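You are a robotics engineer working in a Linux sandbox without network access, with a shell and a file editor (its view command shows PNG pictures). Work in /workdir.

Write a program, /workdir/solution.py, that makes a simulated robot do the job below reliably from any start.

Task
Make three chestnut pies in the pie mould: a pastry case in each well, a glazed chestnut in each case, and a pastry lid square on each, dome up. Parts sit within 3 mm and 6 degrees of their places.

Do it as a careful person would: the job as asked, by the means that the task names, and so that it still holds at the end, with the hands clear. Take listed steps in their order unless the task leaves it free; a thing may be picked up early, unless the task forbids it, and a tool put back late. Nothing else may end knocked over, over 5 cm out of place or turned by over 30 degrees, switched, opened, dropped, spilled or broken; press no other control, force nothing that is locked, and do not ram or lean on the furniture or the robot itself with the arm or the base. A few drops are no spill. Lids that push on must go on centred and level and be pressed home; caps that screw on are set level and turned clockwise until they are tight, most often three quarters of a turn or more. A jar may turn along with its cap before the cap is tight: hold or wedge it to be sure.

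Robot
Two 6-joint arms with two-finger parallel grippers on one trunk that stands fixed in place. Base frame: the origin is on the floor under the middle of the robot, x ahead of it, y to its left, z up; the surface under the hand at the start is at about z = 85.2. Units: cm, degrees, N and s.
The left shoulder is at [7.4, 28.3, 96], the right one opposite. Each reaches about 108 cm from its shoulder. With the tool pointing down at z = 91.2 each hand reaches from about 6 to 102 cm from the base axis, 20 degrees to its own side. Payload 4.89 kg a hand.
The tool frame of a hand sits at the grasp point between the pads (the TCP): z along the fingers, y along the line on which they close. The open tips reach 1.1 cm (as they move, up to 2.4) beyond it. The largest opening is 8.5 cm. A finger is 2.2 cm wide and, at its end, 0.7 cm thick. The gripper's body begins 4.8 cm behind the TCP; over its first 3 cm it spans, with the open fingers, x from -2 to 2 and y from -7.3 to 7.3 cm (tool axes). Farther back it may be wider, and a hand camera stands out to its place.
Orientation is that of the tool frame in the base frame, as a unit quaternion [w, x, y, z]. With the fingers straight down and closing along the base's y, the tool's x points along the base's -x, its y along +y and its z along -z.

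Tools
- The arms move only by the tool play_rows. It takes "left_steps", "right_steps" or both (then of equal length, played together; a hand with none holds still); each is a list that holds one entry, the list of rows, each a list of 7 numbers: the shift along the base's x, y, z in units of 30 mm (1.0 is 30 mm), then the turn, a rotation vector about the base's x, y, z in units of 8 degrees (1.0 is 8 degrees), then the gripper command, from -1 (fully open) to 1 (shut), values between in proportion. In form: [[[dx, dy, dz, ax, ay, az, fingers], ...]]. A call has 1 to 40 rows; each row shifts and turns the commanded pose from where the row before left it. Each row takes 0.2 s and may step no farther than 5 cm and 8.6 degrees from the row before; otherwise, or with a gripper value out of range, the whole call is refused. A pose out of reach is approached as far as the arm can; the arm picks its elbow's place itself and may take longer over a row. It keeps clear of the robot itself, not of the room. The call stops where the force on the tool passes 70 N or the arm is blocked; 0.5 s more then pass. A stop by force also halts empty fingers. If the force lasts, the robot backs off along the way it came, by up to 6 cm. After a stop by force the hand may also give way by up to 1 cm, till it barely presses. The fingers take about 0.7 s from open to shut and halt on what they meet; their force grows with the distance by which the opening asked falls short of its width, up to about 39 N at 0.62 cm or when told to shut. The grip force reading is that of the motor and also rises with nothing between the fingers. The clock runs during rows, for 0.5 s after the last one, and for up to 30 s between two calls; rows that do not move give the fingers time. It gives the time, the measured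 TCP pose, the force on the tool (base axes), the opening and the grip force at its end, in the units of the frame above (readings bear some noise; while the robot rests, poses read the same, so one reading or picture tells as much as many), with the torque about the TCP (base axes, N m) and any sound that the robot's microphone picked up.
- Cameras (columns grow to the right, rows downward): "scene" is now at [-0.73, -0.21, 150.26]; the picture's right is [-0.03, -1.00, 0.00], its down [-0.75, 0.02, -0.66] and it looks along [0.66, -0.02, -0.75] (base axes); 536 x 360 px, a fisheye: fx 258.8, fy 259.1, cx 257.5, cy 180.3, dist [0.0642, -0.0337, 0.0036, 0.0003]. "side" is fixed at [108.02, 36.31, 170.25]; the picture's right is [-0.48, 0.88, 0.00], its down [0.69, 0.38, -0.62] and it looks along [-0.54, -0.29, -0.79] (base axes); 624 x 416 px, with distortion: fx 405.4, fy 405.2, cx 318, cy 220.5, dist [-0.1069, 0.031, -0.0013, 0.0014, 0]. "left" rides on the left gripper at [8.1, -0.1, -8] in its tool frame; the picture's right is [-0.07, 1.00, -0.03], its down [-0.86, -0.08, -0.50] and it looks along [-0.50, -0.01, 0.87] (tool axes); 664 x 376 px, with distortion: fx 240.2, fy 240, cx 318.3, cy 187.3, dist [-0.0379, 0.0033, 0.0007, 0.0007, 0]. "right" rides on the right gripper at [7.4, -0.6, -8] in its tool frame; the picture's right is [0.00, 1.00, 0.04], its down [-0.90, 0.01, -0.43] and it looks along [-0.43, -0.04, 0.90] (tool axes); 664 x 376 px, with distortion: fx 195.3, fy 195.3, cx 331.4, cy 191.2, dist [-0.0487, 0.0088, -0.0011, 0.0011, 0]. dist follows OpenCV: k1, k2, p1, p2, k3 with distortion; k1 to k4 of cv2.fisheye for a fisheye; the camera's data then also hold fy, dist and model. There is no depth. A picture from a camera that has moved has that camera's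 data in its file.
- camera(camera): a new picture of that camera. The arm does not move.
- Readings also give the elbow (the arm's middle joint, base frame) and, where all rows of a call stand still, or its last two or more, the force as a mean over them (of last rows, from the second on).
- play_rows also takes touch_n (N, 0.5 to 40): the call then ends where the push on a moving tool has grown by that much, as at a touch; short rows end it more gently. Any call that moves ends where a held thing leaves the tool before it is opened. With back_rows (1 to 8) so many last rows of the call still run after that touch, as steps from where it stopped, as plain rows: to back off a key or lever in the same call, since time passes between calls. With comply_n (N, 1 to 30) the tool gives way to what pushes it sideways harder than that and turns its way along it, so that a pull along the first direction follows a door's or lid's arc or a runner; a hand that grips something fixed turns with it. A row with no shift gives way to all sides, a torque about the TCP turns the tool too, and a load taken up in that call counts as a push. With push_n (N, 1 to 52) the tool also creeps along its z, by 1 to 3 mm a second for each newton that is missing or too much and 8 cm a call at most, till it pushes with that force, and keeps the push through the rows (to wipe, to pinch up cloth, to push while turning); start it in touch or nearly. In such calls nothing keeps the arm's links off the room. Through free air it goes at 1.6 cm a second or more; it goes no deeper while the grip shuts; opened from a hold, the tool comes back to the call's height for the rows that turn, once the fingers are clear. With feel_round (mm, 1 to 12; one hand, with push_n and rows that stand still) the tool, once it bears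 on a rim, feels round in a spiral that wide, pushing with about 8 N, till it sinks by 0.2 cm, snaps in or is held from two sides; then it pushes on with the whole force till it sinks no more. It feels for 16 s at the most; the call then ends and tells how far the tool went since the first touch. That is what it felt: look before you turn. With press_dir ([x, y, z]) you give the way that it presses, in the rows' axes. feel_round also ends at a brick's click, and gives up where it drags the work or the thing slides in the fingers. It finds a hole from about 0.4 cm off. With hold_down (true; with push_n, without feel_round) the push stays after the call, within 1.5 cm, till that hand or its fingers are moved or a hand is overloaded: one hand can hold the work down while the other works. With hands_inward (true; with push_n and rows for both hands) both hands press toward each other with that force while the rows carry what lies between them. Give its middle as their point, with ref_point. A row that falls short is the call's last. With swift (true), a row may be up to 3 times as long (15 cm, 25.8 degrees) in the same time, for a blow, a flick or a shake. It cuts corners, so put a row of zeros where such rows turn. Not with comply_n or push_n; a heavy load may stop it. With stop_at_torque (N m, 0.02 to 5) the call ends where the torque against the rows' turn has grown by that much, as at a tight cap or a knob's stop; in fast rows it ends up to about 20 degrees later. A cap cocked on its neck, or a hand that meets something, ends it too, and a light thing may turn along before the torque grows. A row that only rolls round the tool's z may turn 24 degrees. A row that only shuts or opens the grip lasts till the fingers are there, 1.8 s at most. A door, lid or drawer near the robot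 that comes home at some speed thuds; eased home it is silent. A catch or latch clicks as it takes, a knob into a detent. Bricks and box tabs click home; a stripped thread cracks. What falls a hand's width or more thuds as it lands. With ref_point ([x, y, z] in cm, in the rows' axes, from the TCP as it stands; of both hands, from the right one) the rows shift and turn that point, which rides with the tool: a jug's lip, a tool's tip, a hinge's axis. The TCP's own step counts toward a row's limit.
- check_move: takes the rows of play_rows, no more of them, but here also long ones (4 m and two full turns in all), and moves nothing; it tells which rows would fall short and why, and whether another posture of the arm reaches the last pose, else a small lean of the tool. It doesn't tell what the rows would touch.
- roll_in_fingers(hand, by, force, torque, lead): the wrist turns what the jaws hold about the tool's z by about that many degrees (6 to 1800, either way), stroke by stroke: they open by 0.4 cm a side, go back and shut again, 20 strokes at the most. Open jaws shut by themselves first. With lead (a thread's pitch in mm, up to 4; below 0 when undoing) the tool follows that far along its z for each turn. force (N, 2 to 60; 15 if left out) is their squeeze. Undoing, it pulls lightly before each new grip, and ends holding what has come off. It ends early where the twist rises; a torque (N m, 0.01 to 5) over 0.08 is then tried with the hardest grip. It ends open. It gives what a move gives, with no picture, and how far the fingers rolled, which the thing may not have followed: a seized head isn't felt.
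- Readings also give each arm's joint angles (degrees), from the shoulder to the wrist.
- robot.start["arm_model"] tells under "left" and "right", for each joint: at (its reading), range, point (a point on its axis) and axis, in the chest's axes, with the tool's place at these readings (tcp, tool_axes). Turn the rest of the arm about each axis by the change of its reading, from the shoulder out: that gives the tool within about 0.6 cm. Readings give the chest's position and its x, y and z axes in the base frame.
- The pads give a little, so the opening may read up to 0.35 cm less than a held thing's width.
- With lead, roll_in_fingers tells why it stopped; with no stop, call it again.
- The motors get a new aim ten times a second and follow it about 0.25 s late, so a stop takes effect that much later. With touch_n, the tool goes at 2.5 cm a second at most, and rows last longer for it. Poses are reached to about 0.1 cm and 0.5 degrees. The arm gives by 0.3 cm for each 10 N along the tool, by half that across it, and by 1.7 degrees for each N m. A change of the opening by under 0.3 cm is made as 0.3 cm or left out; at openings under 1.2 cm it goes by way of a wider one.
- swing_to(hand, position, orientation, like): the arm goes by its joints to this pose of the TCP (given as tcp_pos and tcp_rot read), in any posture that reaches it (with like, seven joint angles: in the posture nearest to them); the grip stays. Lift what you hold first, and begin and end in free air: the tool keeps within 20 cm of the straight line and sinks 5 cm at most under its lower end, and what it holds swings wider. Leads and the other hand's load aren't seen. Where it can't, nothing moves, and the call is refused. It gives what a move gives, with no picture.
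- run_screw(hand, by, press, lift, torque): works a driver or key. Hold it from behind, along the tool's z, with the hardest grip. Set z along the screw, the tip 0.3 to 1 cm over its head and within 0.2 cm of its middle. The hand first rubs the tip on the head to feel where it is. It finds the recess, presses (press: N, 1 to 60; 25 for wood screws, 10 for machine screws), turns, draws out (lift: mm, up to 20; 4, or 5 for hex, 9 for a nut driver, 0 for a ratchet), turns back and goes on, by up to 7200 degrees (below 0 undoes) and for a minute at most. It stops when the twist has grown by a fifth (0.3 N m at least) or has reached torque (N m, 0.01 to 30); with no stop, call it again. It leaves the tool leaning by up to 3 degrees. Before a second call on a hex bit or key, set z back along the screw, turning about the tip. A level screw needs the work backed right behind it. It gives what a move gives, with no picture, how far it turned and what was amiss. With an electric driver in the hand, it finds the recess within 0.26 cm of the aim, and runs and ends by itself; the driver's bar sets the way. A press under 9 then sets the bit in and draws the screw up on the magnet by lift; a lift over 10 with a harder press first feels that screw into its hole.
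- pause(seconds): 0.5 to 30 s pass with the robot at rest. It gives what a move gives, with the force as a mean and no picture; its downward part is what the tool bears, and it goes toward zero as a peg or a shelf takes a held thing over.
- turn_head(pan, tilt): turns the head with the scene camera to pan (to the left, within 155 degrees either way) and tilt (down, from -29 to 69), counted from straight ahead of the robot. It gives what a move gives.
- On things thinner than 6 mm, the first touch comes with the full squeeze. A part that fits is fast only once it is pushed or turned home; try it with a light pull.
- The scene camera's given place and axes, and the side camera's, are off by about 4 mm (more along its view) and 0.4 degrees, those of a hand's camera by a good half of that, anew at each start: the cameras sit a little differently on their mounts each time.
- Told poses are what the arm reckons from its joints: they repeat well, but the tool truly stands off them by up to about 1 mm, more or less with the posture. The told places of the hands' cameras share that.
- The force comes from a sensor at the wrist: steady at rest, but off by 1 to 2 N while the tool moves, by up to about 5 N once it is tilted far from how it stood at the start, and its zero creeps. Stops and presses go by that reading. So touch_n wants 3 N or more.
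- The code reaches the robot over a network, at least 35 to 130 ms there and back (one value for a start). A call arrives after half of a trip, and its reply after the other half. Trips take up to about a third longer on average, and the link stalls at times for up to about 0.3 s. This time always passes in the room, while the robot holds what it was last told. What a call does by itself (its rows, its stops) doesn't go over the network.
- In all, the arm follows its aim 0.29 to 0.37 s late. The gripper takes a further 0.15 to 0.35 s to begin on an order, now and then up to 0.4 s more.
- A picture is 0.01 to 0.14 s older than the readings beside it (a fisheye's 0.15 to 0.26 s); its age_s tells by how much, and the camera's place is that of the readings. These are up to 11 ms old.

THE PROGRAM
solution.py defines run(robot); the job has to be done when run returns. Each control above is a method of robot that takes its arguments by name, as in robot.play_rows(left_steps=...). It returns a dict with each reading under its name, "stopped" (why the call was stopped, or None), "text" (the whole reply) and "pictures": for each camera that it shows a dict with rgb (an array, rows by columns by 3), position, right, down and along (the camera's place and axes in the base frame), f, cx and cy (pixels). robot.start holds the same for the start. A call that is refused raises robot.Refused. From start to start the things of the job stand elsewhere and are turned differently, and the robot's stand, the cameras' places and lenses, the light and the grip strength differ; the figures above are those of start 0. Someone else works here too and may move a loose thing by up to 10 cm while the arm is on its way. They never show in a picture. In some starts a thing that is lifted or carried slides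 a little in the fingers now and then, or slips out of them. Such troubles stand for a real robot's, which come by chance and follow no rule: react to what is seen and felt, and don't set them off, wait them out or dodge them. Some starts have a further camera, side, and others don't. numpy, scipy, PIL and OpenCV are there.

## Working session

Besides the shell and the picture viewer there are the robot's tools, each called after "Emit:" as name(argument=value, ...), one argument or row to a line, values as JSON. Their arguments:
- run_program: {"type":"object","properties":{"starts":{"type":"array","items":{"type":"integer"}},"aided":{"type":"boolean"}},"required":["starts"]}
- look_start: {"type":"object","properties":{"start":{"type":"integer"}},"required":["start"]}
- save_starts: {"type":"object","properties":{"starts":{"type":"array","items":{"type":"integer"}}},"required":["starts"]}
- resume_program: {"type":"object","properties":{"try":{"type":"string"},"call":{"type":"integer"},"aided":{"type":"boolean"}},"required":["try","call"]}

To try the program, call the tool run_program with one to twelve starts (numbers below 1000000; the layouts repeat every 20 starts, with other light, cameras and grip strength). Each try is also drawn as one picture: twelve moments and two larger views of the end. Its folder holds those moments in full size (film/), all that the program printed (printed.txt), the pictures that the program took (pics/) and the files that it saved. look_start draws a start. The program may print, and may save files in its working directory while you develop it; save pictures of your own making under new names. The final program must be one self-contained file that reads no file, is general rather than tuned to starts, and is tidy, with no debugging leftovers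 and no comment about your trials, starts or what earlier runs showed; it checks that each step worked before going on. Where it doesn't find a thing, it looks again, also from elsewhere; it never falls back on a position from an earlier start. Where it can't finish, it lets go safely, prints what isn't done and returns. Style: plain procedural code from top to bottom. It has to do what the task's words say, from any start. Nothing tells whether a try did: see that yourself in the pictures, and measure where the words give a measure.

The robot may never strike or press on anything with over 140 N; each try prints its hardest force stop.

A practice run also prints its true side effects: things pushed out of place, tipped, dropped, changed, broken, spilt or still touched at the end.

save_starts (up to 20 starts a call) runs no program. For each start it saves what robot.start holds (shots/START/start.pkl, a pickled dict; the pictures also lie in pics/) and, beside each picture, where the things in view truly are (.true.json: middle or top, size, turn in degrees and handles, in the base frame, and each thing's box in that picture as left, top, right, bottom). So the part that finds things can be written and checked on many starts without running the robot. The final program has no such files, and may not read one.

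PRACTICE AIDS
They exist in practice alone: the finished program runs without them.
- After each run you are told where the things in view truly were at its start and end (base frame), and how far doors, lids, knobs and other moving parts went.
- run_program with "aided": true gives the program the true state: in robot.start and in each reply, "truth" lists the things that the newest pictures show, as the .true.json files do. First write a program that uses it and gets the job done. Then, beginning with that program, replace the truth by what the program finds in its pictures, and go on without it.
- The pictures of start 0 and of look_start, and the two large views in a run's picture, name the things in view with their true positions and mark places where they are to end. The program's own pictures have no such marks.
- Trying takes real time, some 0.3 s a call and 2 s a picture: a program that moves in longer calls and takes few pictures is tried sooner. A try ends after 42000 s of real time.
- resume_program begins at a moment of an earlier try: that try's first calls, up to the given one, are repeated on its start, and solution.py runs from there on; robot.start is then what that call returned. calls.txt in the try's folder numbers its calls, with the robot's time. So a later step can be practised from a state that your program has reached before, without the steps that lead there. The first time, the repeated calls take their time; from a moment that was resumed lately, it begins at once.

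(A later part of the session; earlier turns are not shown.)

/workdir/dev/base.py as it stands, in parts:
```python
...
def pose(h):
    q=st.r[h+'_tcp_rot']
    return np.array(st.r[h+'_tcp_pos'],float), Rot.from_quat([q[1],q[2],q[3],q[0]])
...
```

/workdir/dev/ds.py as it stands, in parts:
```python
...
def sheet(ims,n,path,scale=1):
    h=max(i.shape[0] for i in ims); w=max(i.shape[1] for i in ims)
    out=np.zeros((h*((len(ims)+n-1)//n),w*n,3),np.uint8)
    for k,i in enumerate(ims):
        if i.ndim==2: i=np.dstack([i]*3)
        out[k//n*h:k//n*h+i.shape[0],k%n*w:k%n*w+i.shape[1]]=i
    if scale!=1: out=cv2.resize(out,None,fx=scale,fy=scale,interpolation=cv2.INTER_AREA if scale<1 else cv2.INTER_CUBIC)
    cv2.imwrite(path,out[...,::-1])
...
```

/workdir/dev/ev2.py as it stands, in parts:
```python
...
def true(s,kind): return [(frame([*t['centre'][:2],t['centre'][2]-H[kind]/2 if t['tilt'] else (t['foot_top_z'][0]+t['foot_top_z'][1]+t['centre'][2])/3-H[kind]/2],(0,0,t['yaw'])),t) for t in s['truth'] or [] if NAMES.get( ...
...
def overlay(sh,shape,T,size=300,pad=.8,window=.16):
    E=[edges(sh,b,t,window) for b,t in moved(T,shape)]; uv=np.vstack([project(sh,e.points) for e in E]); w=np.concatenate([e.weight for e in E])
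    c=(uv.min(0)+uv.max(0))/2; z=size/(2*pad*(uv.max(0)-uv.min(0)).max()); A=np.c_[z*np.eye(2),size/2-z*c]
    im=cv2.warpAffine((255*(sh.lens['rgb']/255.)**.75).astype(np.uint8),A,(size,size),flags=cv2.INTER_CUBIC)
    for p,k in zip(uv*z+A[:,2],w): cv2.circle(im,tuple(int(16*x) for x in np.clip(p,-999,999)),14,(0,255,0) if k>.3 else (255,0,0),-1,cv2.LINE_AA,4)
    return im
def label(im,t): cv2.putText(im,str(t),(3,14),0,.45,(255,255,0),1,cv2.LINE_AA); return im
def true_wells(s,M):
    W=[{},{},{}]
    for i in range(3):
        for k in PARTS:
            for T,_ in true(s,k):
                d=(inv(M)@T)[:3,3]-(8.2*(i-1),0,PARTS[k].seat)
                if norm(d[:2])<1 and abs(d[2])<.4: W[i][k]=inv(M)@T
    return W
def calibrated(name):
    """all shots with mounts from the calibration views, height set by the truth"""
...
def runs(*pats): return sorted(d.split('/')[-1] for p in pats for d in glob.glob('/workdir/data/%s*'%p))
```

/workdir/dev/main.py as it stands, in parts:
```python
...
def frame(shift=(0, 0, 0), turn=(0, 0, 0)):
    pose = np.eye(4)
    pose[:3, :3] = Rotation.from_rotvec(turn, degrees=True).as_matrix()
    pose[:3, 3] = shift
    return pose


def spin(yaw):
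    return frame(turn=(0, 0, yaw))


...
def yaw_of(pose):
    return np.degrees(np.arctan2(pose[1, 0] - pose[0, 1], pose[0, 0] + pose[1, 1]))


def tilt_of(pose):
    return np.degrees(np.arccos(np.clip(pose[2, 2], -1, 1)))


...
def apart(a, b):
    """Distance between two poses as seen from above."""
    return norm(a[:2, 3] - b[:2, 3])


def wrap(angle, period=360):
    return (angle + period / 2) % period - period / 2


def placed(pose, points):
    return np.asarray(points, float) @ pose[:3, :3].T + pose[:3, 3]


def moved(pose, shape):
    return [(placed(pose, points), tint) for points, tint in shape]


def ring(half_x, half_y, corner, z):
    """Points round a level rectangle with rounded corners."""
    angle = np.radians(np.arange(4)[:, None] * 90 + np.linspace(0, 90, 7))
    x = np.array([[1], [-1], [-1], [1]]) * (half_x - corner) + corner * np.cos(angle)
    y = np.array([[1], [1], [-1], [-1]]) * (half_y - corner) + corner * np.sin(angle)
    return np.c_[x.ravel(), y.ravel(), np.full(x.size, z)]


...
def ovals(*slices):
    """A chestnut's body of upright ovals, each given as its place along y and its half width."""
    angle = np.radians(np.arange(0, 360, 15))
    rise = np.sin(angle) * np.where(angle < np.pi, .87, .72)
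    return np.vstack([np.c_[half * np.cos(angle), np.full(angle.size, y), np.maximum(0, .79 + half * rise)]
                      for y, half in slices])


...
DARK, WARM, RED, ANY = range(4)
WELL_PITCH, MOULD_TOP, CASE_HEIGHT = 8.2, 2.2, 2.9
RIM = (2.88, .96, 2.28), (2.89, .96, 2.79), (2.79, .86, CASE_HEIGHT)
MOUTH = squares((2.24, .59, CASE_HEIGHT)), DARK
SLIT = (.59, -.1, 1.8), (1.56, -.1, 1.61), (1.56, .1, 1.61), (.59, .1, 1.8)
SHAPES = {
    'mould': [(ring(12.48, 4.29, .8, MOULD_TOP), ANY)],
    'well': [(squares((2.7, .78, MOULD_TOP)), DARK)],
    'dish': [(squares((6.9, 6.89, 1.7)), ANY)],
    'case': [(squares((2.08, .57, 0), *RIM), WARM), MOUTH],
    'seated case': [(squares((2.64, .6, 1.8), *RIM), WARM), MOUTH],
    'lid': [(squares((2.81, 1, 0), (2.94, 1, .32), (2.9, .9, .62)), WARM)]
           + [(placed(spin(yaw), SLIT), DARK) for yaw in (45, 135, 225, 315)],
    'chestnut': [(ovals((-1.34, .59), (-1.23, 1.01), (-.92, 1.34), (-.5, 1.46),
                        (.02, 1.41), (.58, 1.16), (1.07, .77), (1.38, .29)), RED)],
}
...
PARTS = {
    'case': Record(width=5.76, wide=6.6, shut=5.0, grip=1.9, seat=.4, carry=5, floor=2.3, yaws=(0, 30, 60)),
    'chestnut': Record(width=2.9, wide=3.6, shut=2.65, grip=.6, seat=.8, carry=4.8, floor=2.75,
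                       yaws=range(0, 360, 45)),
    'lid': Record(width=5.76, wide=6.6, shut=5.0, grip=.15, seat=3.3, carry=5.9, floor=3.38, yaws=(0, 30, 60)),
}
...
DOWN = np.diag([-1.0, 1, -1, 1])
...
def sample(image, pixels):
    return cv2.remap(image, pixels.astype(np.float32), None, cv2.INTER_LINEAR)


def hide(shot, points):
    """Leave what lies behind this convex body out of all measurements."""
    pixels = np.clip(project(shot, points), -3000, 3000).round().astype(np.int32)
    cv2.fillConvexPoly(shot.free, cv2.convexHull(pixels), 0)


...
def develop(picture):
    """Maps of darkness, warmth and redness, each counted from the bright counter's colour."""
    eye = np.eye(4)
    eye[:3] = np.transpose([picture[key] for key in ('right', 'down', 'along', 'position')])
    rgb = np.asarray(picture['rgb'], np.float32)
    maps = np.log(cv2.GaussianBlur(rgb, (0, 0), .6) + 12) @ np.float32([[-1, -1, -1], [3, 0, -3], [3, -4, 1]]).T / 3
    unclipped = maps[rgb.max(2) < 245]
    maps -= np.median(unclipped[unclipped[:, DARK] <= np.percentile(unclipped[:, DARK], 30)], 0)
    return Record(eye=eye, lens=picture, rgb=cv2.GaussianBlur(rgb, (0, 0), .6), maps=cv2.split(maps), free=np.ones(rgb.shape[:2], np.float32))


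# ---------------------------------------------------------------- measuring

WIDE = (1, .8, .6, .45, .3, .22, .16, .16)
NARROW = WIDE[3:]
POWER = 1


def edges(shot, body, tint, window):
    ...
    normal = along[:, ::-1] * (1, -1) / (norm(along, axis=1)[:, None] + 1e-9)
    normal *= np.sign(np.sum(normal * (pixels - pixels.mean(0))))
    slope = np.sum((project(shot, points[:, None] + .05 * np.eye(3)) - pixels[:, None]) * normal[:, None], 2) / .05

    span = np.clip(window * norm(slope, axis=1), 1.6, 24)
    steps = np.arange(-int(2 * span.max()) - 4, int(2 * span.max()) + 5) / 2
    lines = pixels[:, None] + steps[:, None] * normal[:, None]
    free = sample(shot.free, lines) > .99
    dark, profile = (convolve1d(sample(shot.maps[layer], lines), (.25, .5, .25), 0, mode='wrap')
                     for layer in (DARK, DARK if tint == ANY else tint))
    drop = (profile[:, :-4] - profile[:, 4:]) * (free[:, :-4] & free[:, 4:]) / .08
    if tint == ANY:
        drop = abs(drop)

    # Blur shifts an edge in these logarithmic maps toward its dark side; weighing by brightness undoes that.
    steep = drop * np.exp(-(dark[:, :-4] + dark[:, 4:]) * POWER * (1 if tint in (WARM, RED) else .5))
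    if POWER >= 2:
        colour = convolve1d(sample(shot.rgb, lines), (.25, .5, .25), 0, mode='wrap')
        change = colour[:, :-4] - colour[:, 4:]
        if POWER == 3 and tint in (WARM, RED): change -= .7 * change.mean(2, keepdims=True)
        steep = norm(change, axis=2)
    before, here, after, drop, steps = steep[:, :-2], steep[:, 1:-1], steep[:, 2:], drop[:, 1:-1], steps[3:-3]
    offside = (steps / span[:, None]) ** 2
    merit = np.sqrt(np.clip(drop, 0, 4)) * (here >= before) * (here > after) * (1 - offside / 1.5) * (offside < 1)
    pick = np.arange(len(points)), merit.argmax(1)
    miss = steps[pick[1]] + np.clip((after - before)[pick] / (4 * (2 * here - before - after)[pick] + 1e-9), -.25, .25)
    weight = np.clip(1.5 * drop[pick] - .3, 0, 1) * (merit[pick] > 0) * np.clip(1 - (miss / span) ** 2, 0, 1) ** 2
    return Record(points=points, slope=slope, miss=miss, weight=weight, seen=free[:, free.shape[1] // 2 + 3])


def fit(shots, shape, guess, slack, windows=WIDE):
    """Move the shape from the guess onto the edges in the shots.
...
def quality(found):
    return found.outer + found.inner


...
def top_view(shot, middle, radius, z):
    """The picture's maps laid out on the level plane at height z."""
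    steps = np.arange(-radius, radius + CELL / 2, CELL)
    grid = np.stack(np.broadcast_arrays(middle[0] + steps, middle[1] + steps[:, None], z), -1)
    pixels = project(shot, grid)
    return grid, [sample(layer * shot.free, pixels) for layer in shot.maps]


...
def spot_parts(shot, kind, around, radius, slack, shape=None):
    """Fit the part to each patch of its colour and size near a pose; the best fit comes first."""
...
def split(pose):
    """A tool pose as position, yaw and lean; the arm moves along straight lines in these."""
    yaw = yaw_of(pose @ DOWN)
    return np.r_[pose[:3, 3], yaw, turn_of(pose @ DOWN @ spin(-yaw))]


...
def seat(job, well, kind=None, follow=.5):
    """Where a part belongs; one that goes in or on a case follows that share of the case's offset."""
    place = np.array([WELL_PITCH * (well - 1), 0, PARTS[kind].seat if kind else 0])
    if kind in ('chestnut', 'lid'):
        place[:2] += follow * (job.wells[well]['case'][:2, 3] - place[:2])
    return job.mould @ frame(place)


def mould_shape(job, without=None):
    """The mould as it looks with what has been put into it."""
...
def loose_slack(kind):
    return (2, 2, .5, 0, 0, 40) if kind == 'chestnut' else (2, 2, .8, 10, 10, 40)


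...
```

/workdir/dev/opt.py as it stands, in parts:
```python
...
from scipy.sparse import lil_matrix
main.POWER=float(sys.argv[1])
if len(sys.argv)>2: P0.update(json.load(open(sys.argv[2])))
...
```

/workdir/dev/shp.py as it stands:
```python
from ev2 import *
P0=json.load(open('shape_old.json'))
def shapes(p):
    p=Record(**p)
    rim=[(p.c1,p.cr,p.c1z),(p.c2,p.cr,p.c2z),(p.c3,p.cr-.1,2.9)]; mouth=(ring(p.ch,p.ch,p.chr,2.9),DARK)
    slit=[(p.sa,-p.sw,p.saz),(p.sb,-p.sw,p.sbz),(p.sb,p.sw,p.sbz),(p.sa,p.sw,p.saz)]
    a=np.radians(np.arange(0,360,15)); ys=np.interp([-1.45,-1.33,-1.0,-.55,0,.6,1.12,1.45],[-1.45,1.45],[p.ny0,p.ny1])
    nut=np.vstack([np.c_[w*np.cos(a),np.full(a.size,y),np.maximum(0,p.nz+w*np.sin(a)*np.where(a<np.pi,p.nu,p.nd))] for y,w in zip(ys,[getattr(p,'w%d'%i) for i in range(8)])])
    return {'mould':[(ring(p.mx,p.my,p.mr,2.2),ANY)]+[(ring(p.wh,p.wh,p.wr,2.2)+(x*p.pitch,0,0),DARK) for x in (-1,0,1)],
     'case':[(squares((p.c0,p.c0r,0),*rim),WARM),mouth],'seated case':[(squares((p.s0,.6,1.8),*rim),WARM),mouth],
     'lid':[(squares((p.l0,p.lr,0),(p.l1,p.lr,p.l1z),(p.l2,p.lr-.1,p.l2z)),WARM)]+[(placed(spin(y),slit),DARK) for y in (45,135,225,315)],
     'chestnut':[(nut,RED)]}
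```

```bash
cd /workdir/dev && export OMP_NUM_THREADS=1 OPENBLAS_NUM_THREADS=1; python opt.py 2 shape_2.0.json; python - <<'E'
s=open('main.py').read()
old=s[s.index("    dark, profile = (convolve1d"):s.index("    offside = ")]
new='''    colour, tinted = (convolve1d(sample(image, lines), (.25, .5, .25), 0, mode='wrap')
                      for image in (shot.rgb, shot.maps[DARK if tint == ANY else tint]))
    drop = (tinted[:, 1:-5] - tinted[:, 5:-1]) * (free[:, 1:-5] & free[:, 5:-1]) / .08
    if tint == ANY:
        drop = abs(drop)

    # The tint tells which edge is meant; the plain colours, which blur evenly, tell where it lies.
    steep = norm(colour[:, :-4] - colour[:, 4:], axis=2)
    before, here, after, steps = steep[:, :-2], steep[:, 1:-1], steep[:, 2:], steps[3:-3]
'''
s=s.replace(old,new).replace("POWER = 1\n","")
old=s[s.index("    rgb = np.asarray(picture['rgb'], np.float32)"):s.index("# ---------------------------------------------------------------- measuring")]
new='''    rgb = cv2.GaussianBlur(np.asarray(picture['rgb'], np.float32), (0, 0), .6)
    maps = np.log(rgb + 12) @ np.float32([[-1, -1, -1], [3, 0, -3], [3, -4, 1]]).T / 3
    unclipped = maps[rgb.max(2) < 245]
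    maps -= np.median(unclipped[unclipped[:, DARK] <= np.percentile(unclipped[:, DARK], 30)], 0)
    return Record(eye=eye, lens=picture, rgb=rgb, maps=cv2.split(maps), free=np.ones(rgb.shape[:2], np.float32))


'''
s=s.replace(old,new)
s=s.replace("RIM = (2.88, .96, 2.28), (2.89, .96, 2.79), (2.79, .86, CASE_HEIGHT)","RIM = (2.79, .84, 2.4), (2.8, .84, 2.81), (2.71, .74, CASE_HEIGHT)")
s=s.replace("(2.24, .59, CASE_HEIGHT)","(2.25, .64, CASE_HEIGHT)").replace("(.59, -.1, 1.8), (1.56, -.1, 1.61), (1.56, .1, 1.61), (.59, .1, 1.8)","(.63, -.1, 1.8), (1.51, -.1, 1.62), (1.51, .1, 1.62), (.63, .1, 1.8)")
s=s.replace("ring(12.48, 4.29, .8,","ring(12.47, 4.29, .8,").replace("(2.7, .78, MOULD_TOP)","(2.71, .81, MOULD_TOP)").replace("(2.08, .57, 0)","(2.04, .58, 0)").replace("(2.64, .6, 1.8)","(2.64, .6, 1.8)")
s=s.replace("(2.81, 1, 0), (2.94, 1, .32), (2.9, .9, .62)","(2.67, .9, 0), (2.82, .9, .32), (2.8, .8, .64)")
s=s.replace("""(-1.34, .59), (-1.23, 1.01), (-.92, 1.34), (-.5, 1.46),
                        (.02, 1.41), (.58, 1.16), (1.07, .77), (1.38, .29))""","""(-1.39, .61), (-1.27, 1.02), (-.96, 1.36), (-.52, 1.5),
                        (.01, 1.46), (.59, 1.19), (1.09, .8), (1.41, .33))""").replace("np.where(angle < np.pi, .87, .72)","np.where(angle < np.pi, .85, .79)").replace("np.maximum(0, .79 + half","np.maximum(0, .81 + half").replace("width=5.76","width=5.6")
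open('main.py','w').write(s)
E
cat > t12.py <<'E'
from ev2 import *; import collections, sys
R=collections.defaultdict(list); rng=np.random.default_rng(0); ims=[]
def noisy(T,a=.25,b=4): return T@frame(rng.normal(0,a,3)*(1,1,0),(0,0,rng.normal(0,b)))
def rec(key,f,T,t,s,kind,shape,lim=.2):
    e=(spin(-yaw_of(s['tool']@DOWN))@(f.pose-T))[:3,3]; y=wrap(yaw_of(f.pose)-yaw_of(T),360 if kind=='chestnut' else 90)
    R[key].append([*e,y,tilt_of(f.pose)-t['tilt'],f.outer,f.inner,f.seen])
    if norm(e[:2])>lim or abs(y)>10: print(n[-3:],i,key[1],e,round(y),end='; '); ims.append(label(overlay(s['shot'],shape,f.pose,260,.9),(n[-3:],i)))
for n in runs(*sys.argv[1:]):
    S,m=calibrated(n); print(n,[(round(v.dz,2),(v.Mv-v.M)[:2,3]) for v in m.values()])
    for i,s in enumerate(S):
        sh=s['shot']; tag={'pick':'pre','place':'over','inspect':'check'}.get(s['tag'],s['tag'])
        if tag not in('pre','over','check'): continue
        M=m[s['hand']].Mv; p={'pre':placed(s['tool'],(0,0,5)),'over':placed(s['tool'],(0,0,2.5)),'check':placed(s['tool'],(4,0,7))}[tag]
        k,T,t=min(((k,T,t) for k in PARTS for T,t in true(s,k)),key=lambda a:norm(a[1][:3,3]-p))
        if apart(T,frame(p))>1.5: continue
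        if tag=='pre':
            f=fit([S[i-1]['shot']],SHAPES[k],noisy(T),loose_slack(k)); rec((k,'look'),f,T,t,s,k,SHAPES[k],.4)
            f=fit([S[i-1]['shot'],sh],SHAPES[k],f.pose,loose_slack(k)); rec((k,'look+pre'),f,T,t,s,k,SHAPES[k])
        if tag=='over':
            tl=5 if k!='chestnut' else 0
            for sx,sy in (((1,0),(1,.1),(1.03,.1),(1,.2),(1.03,.2)) if tl else ((1,0),)):
                shape=moved(spin(yaw_of(s['tool']@DOWN)-yaw_of(T))@np.diag([sx,(s['gap']+sy)/5.6,1,1]),SHAPES[k]) if tl else SHAPES[k]
                f=fit([sh],shape,noisy(T,.15,2),[.4,.4,.25,tl,tl,8],NARROW); rec((k,'held %s %s'%(sx,sy)),f,T,t,s,k,shape,.4)
            hide(sh,placed(T,SHAPES[k][0][0]*1.05))
            if n[-3:]!='101':
                shape=mould_shape(Record(mould=M,wells=true_wells(s,M))); f=fit([sh],shape,noisy(M,.15,.5),[1,1,0,0,0,3],NARROW); rec((k,'mould'),f,M,dict(tilt=0),s,k,shape)
        if tag=='check':
            shape=SHAPES['seated case' if k=='case' else k]
            f=fit([sh],shape,noisy(T,.2),[1,1,0,0,0,20]); rec((k,'check'),f,T,t,s,k,shape,.15)
            f=fit([sh],shape,noisy(T,.2),[1,1,.5,8,8,20]); rec((k,'check6'),f,T,t,s,k,shape,.4)
    print()
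for k,v in sorted(R.items()): v=np.array(v); print('%-30s'%str(k),len(v),'mean',v.mean(0)[:5],'sd',v.std(0)[:5],'min',v.min(0)[5:])
if ims: sheet(ims[:15],5,'../v/a.png')
E
python t12.py 018 019
```

```text
018_start101 [(np.float64(-0.23), array([-0.02,  0.02])), (np.float64(-0.03), array([-0.01,  0.01]))]
101 10 look+pre [ 0.21 -0.15 -0.04] 0; 101 16 look+pre [-0.12 -0.17 -0.02] 0; 101 22 look+pre [-0.2  -0.15 -0.01] -1; 
018_start104 [(np.float64(0.07), array([ 0.03, -0.03]))]
104 17 mould [-0.59 -0.02  0.  ] 0; 104 32 check6 [ 0.05 -0.02 -0.04] 11; 
018_start106 [(np.float64(-0.03), array([0.  , 0.06]))]
106 10 look+pre [ 0.19 -0.07  0.02] 0; 106 11 held 1.03 0.2 [ 0.47 -0.03 -0.25] 0; 
018_start108 [(np.float64(0.03), array([-0.04, -0.11]))]
108 10 look+pre [0.31 0.05 0.04] 0; 
018_start109 [(np.float64(-0.15), array([-0.  , -0.06])), (np.float64(-0.08), array([0.03, 0.  ]))]
109 51 check [ 0.11 -0.11 -0.  ] 8; 
018_start119 [(np.float64(0.07), array([0.05, 0.05]))]
119 11 mould [-0.26  0.01 -0.  ] 0; 
019_start200 [(np.float64(0.15), array([-0.02,  0.01]))]
200 46 check6 [ 0.09 -0.04 -0.12] 12; 200 60 check [ 0.4  -0.02  0.  ] 0; 200 79 check [-0.02 -0.25 -0.  ] -4; 
019_start219 [(np.float64(-0.1), array([-0.15,  0.05]))]
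219 61 look [-0.07  0.27 -0.19] -16; 219 61 look+pre [-0.15  0.29  0.09] -52; 219 67 check [-0.21  0.04 -0.  ] -1; 219 73 look+pre [0.11 0.28 0.05] -47; 219 75 look [ 0.15  0.12 -0.14] 14; 219 75 look+pre [ 0.15 -0.01  0.09] 36; 219 77 look [ 0.11  0.1  -0.08] 27; 219 77 look+pre [0.13 0.15 0.11] 45; 219 81 look [0.03 0.05 0.04] 15; 219 81 look+pre [ 0.07 -0.08  0.27] 31; 219 83 look [ 0.18  0.08 -0.13] 19; 219 83 look+pre [ 0.15 -0.01  0.1 ] 35; 219 85 look [ 0.14 -0.14 -0.12] 31; 219 85 look+pre [ 0.32 -0.01  0.12] 68; 219 87 look+pre [ 0.16  0.01 -0.04] 12; 219 89 look [ 0.13  0.06 -0.1 ] 29; 219 89 look+pre [0.15 0.3  0.15] 60; 219 91 look [ 0.1   0.17 -0.12] -20; 219 91 look+pre [ 0.22  0.17 -0.  ] -49; 219 93 look+pre [ 0.04 -0.09  0.25] 17; 219 95 look [-0.12  0.15 -0.03] -23; 219 95 look+pre [-0.12  0.2   0.04] -59; 219 97 look [-0.29 -0.09  0.02] 10; 219 97 look+pre [-0.1  -0.01 -0.09] 33; 219 99 look [ 0.16  0.26 -0.08] -17; 219 99 look+pre [ 0.28  0.21 -0.01] -48; 219 101 look [ 0.18  0.07 -0.04] 19; 219 101 look+pre [ 0.17 -0.01  0.17] 36; 219 103 look+pre [ 0.02 -0.04  0.17] 11; 219 105 look [-0.07  0.18 -0.07] -29; 219 105 look+pre [-0.09  0.27 -0.02] -52; 219 107 look+pre [-0.11  0.16  0.1 ] -32; 219 109 look+pre [-0.1   0.11  0.11] -33; 
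('case', 'check')              26 mean [-0.02 -0.01  0.   -0.   -0.38] sd [0.05 0.03 0.   0.25 1.92] min [0.61 0.56 1.  ]
('case', 'check6')             26 mean [-0.02 -0.01  0.03 -0.01  0.69] sd [0.09 0.04 0.04 0.27 0.76] min [0.7  0.72 1.  ]
('case', 'held 1 0')           26 mean [-0.05 -0.01  0.07 -0.19 -0.09] sd [0.09 0.07 0.07 0.82 1.53] min [0.34 0.38 0.64]
('case', 'held 1 0.1')         26 mean [0.01 0.01 0.01 0.   0.04] sd [0.1  0.08 0.09 0.98 2.31] min [0.41 0.46 0.63]
('case', 'held 1 0.2')         26 mean [ 0.05 -0.01 -0.05 -0.21 -0.31] sd [0.1  0.07 0.11 1.13 2.68] min [0.46 0.45 0.63]
('case', 'held 1.03 0.1')      26 mean [ 0.08 -0.01 -0.1   0.04  0.06] sd [0.08 0.07 0.06 0.43 2.04] min [0.42 0.41 0.63]
('case', 'held 1.03 0.2')      26 mean [ 0.15 -0.02 -0.18 -0.37  0.19] sd [0.1  0.04 0.06 0.72 1.59] min [0.45 0.43 0.62]
('case', 'look')               31 mean [ 0.03 -0.02 -0.05 -0.06  0.5 ] sd [0.1  0.07 0.08 0.3  1.33] min [0.68 0.72 1.  ]
('case', 'look+pre')           31 mean [ 0.01 -0.03  0.01 -0.18  0.38] sd [0.11 0.07 0.03 0.34 0.34] min [0.72 0.68 1.  ]
('case', 'mould')              24 mean [-0.03  0.    0.   -0.07  0.  ] sd [0.13 0.03 0.   0.2  0.  ] min [0.5  0.5  0.31]
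('chestnut', 'check')          37 mean [ 0.05  0.   -0.    1.94 -1.  ] sd [0.06 0.06 0.   3.52 6.  ] min [0.29 0.29 1.  ]
('chestnut', 'check6')         37 mean [ 0.06 -0.01 -0.08  2.47 -0.03] sd [0.07 0.06 0.16 3.83 5.77] min [0.34 0.34 1.  ]
('chestnut', 'held 1 0')       22 mean [ 0.01 -0.03  0.03 -1.17 -0.45] sd [0.06 0.05 0.05 2.25 1.08] min [0.78 0.78 0.54]
('chestnut', 'look')           51 mean [  0.01   0.03   0.01   1.08 -27.9 ] sd [ 0.09  0.1   0.09 11.32 35.1 ] min [0.41 0.41 1.  ]
('chestnut', 'look+pre')       51 mean [  0.02   0.03   0.05  -0.14 -27.9 ] sd [ 0.1   0.1   0.07 26.02 35.1 ] min [0.36 0.36 1.  ]
('chestnut', 'mould')          19 mean [ 0.01 -0.01  0.   -0.19  0.  ] sd [0.05 0.04 0.   0.33 0.  ] min [0.36 0.53 0.71]
('lid', 'check')               21 mean [ 0.01 -0.02  0.   -0.27 -0.9 ] sd [0.1  0.06 0.   0.88 4.05] min [0.   0.85 1.  ]
('lid', 'check6')              21 mean [-0.05 -0.01  0.17 -0.07 -0.05] sd [0.08 0.04 0.22 0.4  2.36] min [0.2  0.87 1.  ]
('lid', 'held 1 0')            23 mean [-0.07 -0.01  0.11 -0.03  0.77] sd [0.08 0.05 0.05 0.29 0.88] min [0.4  0.53 0.63]
('lid', 'held 1 0.1')          23 mean [ 0.01 -0.01  0.03  0.05  1.15] sd [0.08 0.05 0.05 0.38 1.16] min [0.37 0.89 0.63]
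('lid', 'held 1 0.2')          23 mean [ 0.07  0.   -0.04  0.1   1.69] sd [0.09 0.05 0.06 0.53 1.36] min [0.33 0.41 0.63]
('lid', 'held 1.03 0.1')       23 mean [ 0.07 -0.01 -0.06  0.02  0.73] sd [0.06 0.04 0.05 0.37 0.98] min [0.39 0.89 0.64]
('lid', 'held 1.03 0.2')       23 mean [ 0.12 -0.01 -0.12 -0.1   0.87] sd [0.06 0.04 0.05 0.34 1.07] min [0.37 0.9  0.64]
('lid', 'look')                23 mean [-0.01 -0.03  0.02  0.03  0.63] sd [0.04 0.04 0.05 0.39 0.17] min [0.91 0.93 1.  ]
('lid', 'look+pre')            23 mean [-0.01 -0.03  0.05  0.01  0.47] sd [0.04 0.04 0.03 0.32 0.15] min [0.81 0.95 1.  ]
('lid', 'mould')               20 mean [-0.01  0.    0.    0.03  0.  ] sd [0.04 0.04 0.   0.24 0.  ] min [0.62 0.65 0.3 ]Traceback (most recent call last):
  File "/workdir/dev/opt.py", line 5, in <module>
    if len(sys.argv)>2: P0.update(json.load(open(sys.argv[2])))
                                            ~~~~^^^^^^^^^^^^^
FileNotFoundError: [Errno 2] No such file or directory: 'shape_2.0.json'
```

```bash
cd /workdir/dev && ls shape*; free -g | head -2; export OMP_NUM_THREADS=1 OPENBLAS_NUM_THREADS=1; python opt.py 2 shape_3.0.json; sed -i 's/^    steep = norm(colour\[:, :-4\] - colour\[:, 4:\], axis=2)/    change = colour[:, :-4] - colour[:, 4:]\n    steep = norm(change - POWER * (tint in (WARM, RED)) * change.mean(2, keepdims=True), axis=2)/; s/^NARROW = WIDE\[3:\]/NARROW = WIDE[3:]\nPOWER = .7/' main.py; python opt.py .7 shape_3.0.json;  python opt.py .85 shape_3.0.json
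```

```text
shape.json
shape_0.0.json
shape_1.0.json
shape_3.0.json
shape_old.json
               total        used        free      shared  buff/cache   available
Mem:               3           0           3           0           0           3
654 194
mx=12.46 my=4.29 mr=0.78 wh=2.71 wr=0.81 pitch=8.19 c0=2.04 c0r=0.57 c1=2.79 c1z=2.41 c2=2.80 c2z=2.82 c3=2.70 cr=0.83 ch=2.25 chr=0.63 s0=2.74 l0=2.66 l1=2.83 l1z=0.35 l2=2.81 l2z=0.64 lr=0.90 sa=0.65 sb=1.51 saz=1.81 sbz=1.62 sw=0.11 nz=0.81 nu=0.84 nd=0.80 ny0=-1.38 ny1=1.41 w0=0.60 w1=1.03 w2=1.36 w3=1.50 w4=1.46 w5=1.19 w6=0.80 w7=0.34
mould 7295 mad 0.022 p90 0.071; case 3891 mad 0.016 p90 0.051; seated case 13505 mad 0.018 p90 0.077; lid 6453 mad 0.020 p90 0.058; chestnut 4726 mad 0.025 p90 0.074; 
mount sd [0.02 0.02 0.02 0.04 0.05 0.11] mean [ 0.02 -0.    0.01  0.01 -0.04 -0.04]
654 194
mx=12.46 my=4.29 mr=0.78 wh=2.71 wr=0.81 pitch=8.19 c0=2.04 c0r=0.57 c1=2.79 c1z=2.41 c2=2.80 c2z=2.81 c3=2.70 cr=0.83 ch=2.25 chr=0.63 s0=2.70 l0=2.67 l1=2.83 l1z=0.33 l2=2.81 l2z=0.65 lr=0.90 sa=0.65 sb=1.51 saz=1.81 sbz=1.62 sw=0.11 nz=0.81 nu=0.84 nd=0.80 ny0=-1.38 ny1=1.41 w0=0.62 w1=1.03 w2=1.36 w3=1.50 w4=1.45 w5=1.19 w6=0.80 w7=0.33
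mould 7295 mad 0.022 p90 0.072; case 3908 mad 0.015 p90 0.043; seated case 13185 mad 0.017 p90 0.063; lid 6528 mad 0.019 p90 0.054; chestnut 4710 mad 0.024 p90 0.068; 
mount sd [0.02 0.02 0.02 0.04 0.05 0.11] mean [ 0.02 -0.    0.01  0.01 -0.05 -0.04]
654 194
mx=12.46 my=4.29 mr=0.78 wh=2.71 wr=0.81 pitch=8.19 c0=2.04 c0r=0.57 c1=2.80 c1z=2.42 c2=2.80 c2z=2.81 c3=2.71 cr=0.84 ch=2.25 chr=0.63 s0=2.60 l0=2.69 l1=2.83 l1z=0.30 l2=2.81 l2z=0.65 lr=0.90 sa=0.65 sb=1.51 saz=1.81 sbz=1.62 sw=0.10 nz=0.82 nu=0.84 nd=0.80 ny0=-1.38 ny1=1.40 w0=0.62 w1=1.02 w2=1.36 w3=1.50 w4=1.45 w5=1.18 w6=0.79 w7=0.33
mould 7295 mad 0.022 p90 0.072; case 3916 mad 0.014 p90 0.041; seated case 13169 mad 0.016 p90 0.052; lid 6596 mad 0.019 p90 0.051; chestnut 4688 mad 0.023 p90 0.065; 
mount sd [0.02 0.02 0.02 0.04 0.05 0.11] mean [ 0.02  0.    0.01  0.01 -0.05 -0.04]
```

```bash
cd /workdir/dev && export OMP_NUM_THREADS=1 OPENBLAS_NUM_THREADS=1; sed -i 's/change - POWER \*/change - .85 */; /^POWER = .7/d' main.py && sed -i 's/^main.POWER=float(sys.argv\[1\])/main.POWER=.85/' opt.py && cat > t13.py <<'E'
from ev2 import *; import collections, sys
R=collections.defaultdict(list); rng=np.random.default_rng(0); ims=[]
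for n in runs(*sys.argv[1:]):
    S,m=calibrated(n)
    for i,s in enumerate(S):
        sh=s['shot']; tag={'calibrate':'calib','place':'over','inspect':'check'}.get(s['tag'],s['tag'])
        if tag not in('calib','over','check') or not true(s,'mould') or (n[-3:]=='219' and (i<7 or i>28)): continue
        M=m[s['hand']].Mv; W=true_wells(s,M); j=Record(mould=M,wells=W); w=min(range(3),key=lambda w:apart(seat(j,w),s['tool']@frame((2,0,5))))
        if tag=='over':
            k,T,t=min(((k,T,t) for k in PARTS for T,t in true(s,k)),key=lambda a:norm(a[1][:3,3]-s['tool'][:3,3])); hide(sh,placed(T,SHAPES[k][0][0]*1.05))
        shape=mould_shape(j,w if tag=='check' else None)
        f=fit([sh],shape,M,(.3,.3,0,0,0,.5),NARROW); R[tag,'right'].append((f.outer,f.inner,quality(f),apart(f.pose,M)))
        if apart(f.pose,M)>.13 or f.inner<.55: print(n[-3:],i,tag,(f.pose-M)[:2,3],round(f.inner,2),end='; '); ims.append(label(overlay(sh,shape,f.pose,440,.55),i))
        for _ in range(3):
            f=fit([sh],shape,M@spin(rng.uniform(0,360))@frame((rng.uniform(1.5,10),0,0))*[0,0,0,1]+M*[1,1,1,0],(.3,.3,0,0,0,.5),NARROW); R[tag,'wrong'].append((f.outer,f.inner,quality(f),0))
        if tag=='check' and 'case' in W[w] and 'lid' not in W[w]:
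            T=seat(j,w,'chestnut'); f=max((fit([sh],SHAPES['chestnut'],T@spin(y),(1,1,0,0,0,40)) for y in range(0,360,45)),key=quality)
            g,maps=top_view(sh,f.pose[:3,3],.8,T[2,3]+1); sp=spot_parts(sh,'chestnut',T,2.5,(1,1,0,0,0,40))
            R['nut','chestnut' in W[w]].append((f.outer,maps[RED].mean(),maps[DARK].mean(),len(sp)))
print()
for k,v in sorted(R.items()): print(k,len(v),*np.percentile(v,[0,5,50,95,100],axis=0).T)
if ims: sheet(ims[:6],3,'../v/a.png')
E
python t13.py 018 019; grep -h spot_dish ../runs/019*/log.txt | cut -c1-70 | head -12
```

```text
101 72 check [-0.01 -0.04] 0.49; 108 44 check [-0.04 -0.13] 0.83; 200 25 check [ 0.02 -0.03] 0.52; 
('calib', 'right') 38 [0.37 0.43 0.66 0.85 0.91] [0.78 0.85 0.96 0.99 0.99] [1.31 1.36 1.59 1.79 1.9 ] [0.   0.   0.01 0.03 0.04]
('calib', 'wrong') 114 [0.   0.03 0.15 0.41 0.69] [0.   0.   0.07 0.28 0.63] [0.01 0.07 0.22 0.64 1.01] [0. 0. 0. 0. 0.]
('check', 'right') 81 [0.56 0.62 0.77 0.88 0.94] [0.49 0.69 0.86 0.98 0.99] [1.15 1.4  1.61 1.79 1.83] [0.   0.01 0.03 0.07 0.13]
('check', 'wrong') 243 [0.01 0.07 0.18 0.47 0.8 ] [0.   0.   0.06 0.22 0.4 ] [0.01 0.11 0.25 0.57 0.98] [0. 0. 0. 0. 0.]
('nut', False) 25 [0.   0.   0.01 0.06 0.07] [-0.06 -0.05  0.03  0.08  0.08] [0.49 0.56 0.87 1.02 1.06] [0. 0. 0. 0. 0.]
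('nut', True) 35 [0.   0.29 0.56 0.82 0.88] [-0.04  0.15  0.21  0.36  0.38] [0.   0.95 1.11 1.22 1.35] [0. 1. 1. 1. 1.]
('over', 'right') 67 [0.5  0.6  0.81 0.96 0.98] [0.63 0.68 0.89 0.98 0.98] [1.31 1.38 1.68 1.88 1.94] [0.01 0.01 0.04 0.08 0.11]
('over', 'wrong') 201 [0.01 0.07 0.19 0.61 0.87] [0.   0.   0.08 0.32 0.59] [0.07 0.12 0.27 0.79 1.18] [0. 0. 0. 0. 0.]
150    spot_dish  -> <49.25 12.29 85.15 y-0.0 t0.0>
289    spot_dish  -> <49.33 12.32 85.15 y0.0 t0.0>
310    spot_dish  -> <49.31 12.31 85.15 y0.0 t0.0>
381    spot_dish  -> <49.35 12.26 85.15 y0.0 t0.0>
402    spot_dish  -> <49.36 12.25 85.15 y-0.0 t0.0>
292    spot_dish  -> <69.30 -10.70 84.87 y-0.0 t0.0>
314    spot_dish  -> <69.42 -10.73 84.87 y0.0 t0.0>
334    spot_dish  -> <69.35 -10.67 84.87 y-0.0 t0.0>
378    spot_dish  -> <79.93 -17.86 84.87 y0.0 t0.0>
394    spot_dish  -> <69.28 -10.74 84.87 y-0.0 t0.0>
415    spot_dish  -> <69.29 -10.75 84.87 y0.0 t0.0>
459    spot_dish  -> <78.89 -20.62 84.87 y-0.0 t0.0>
```

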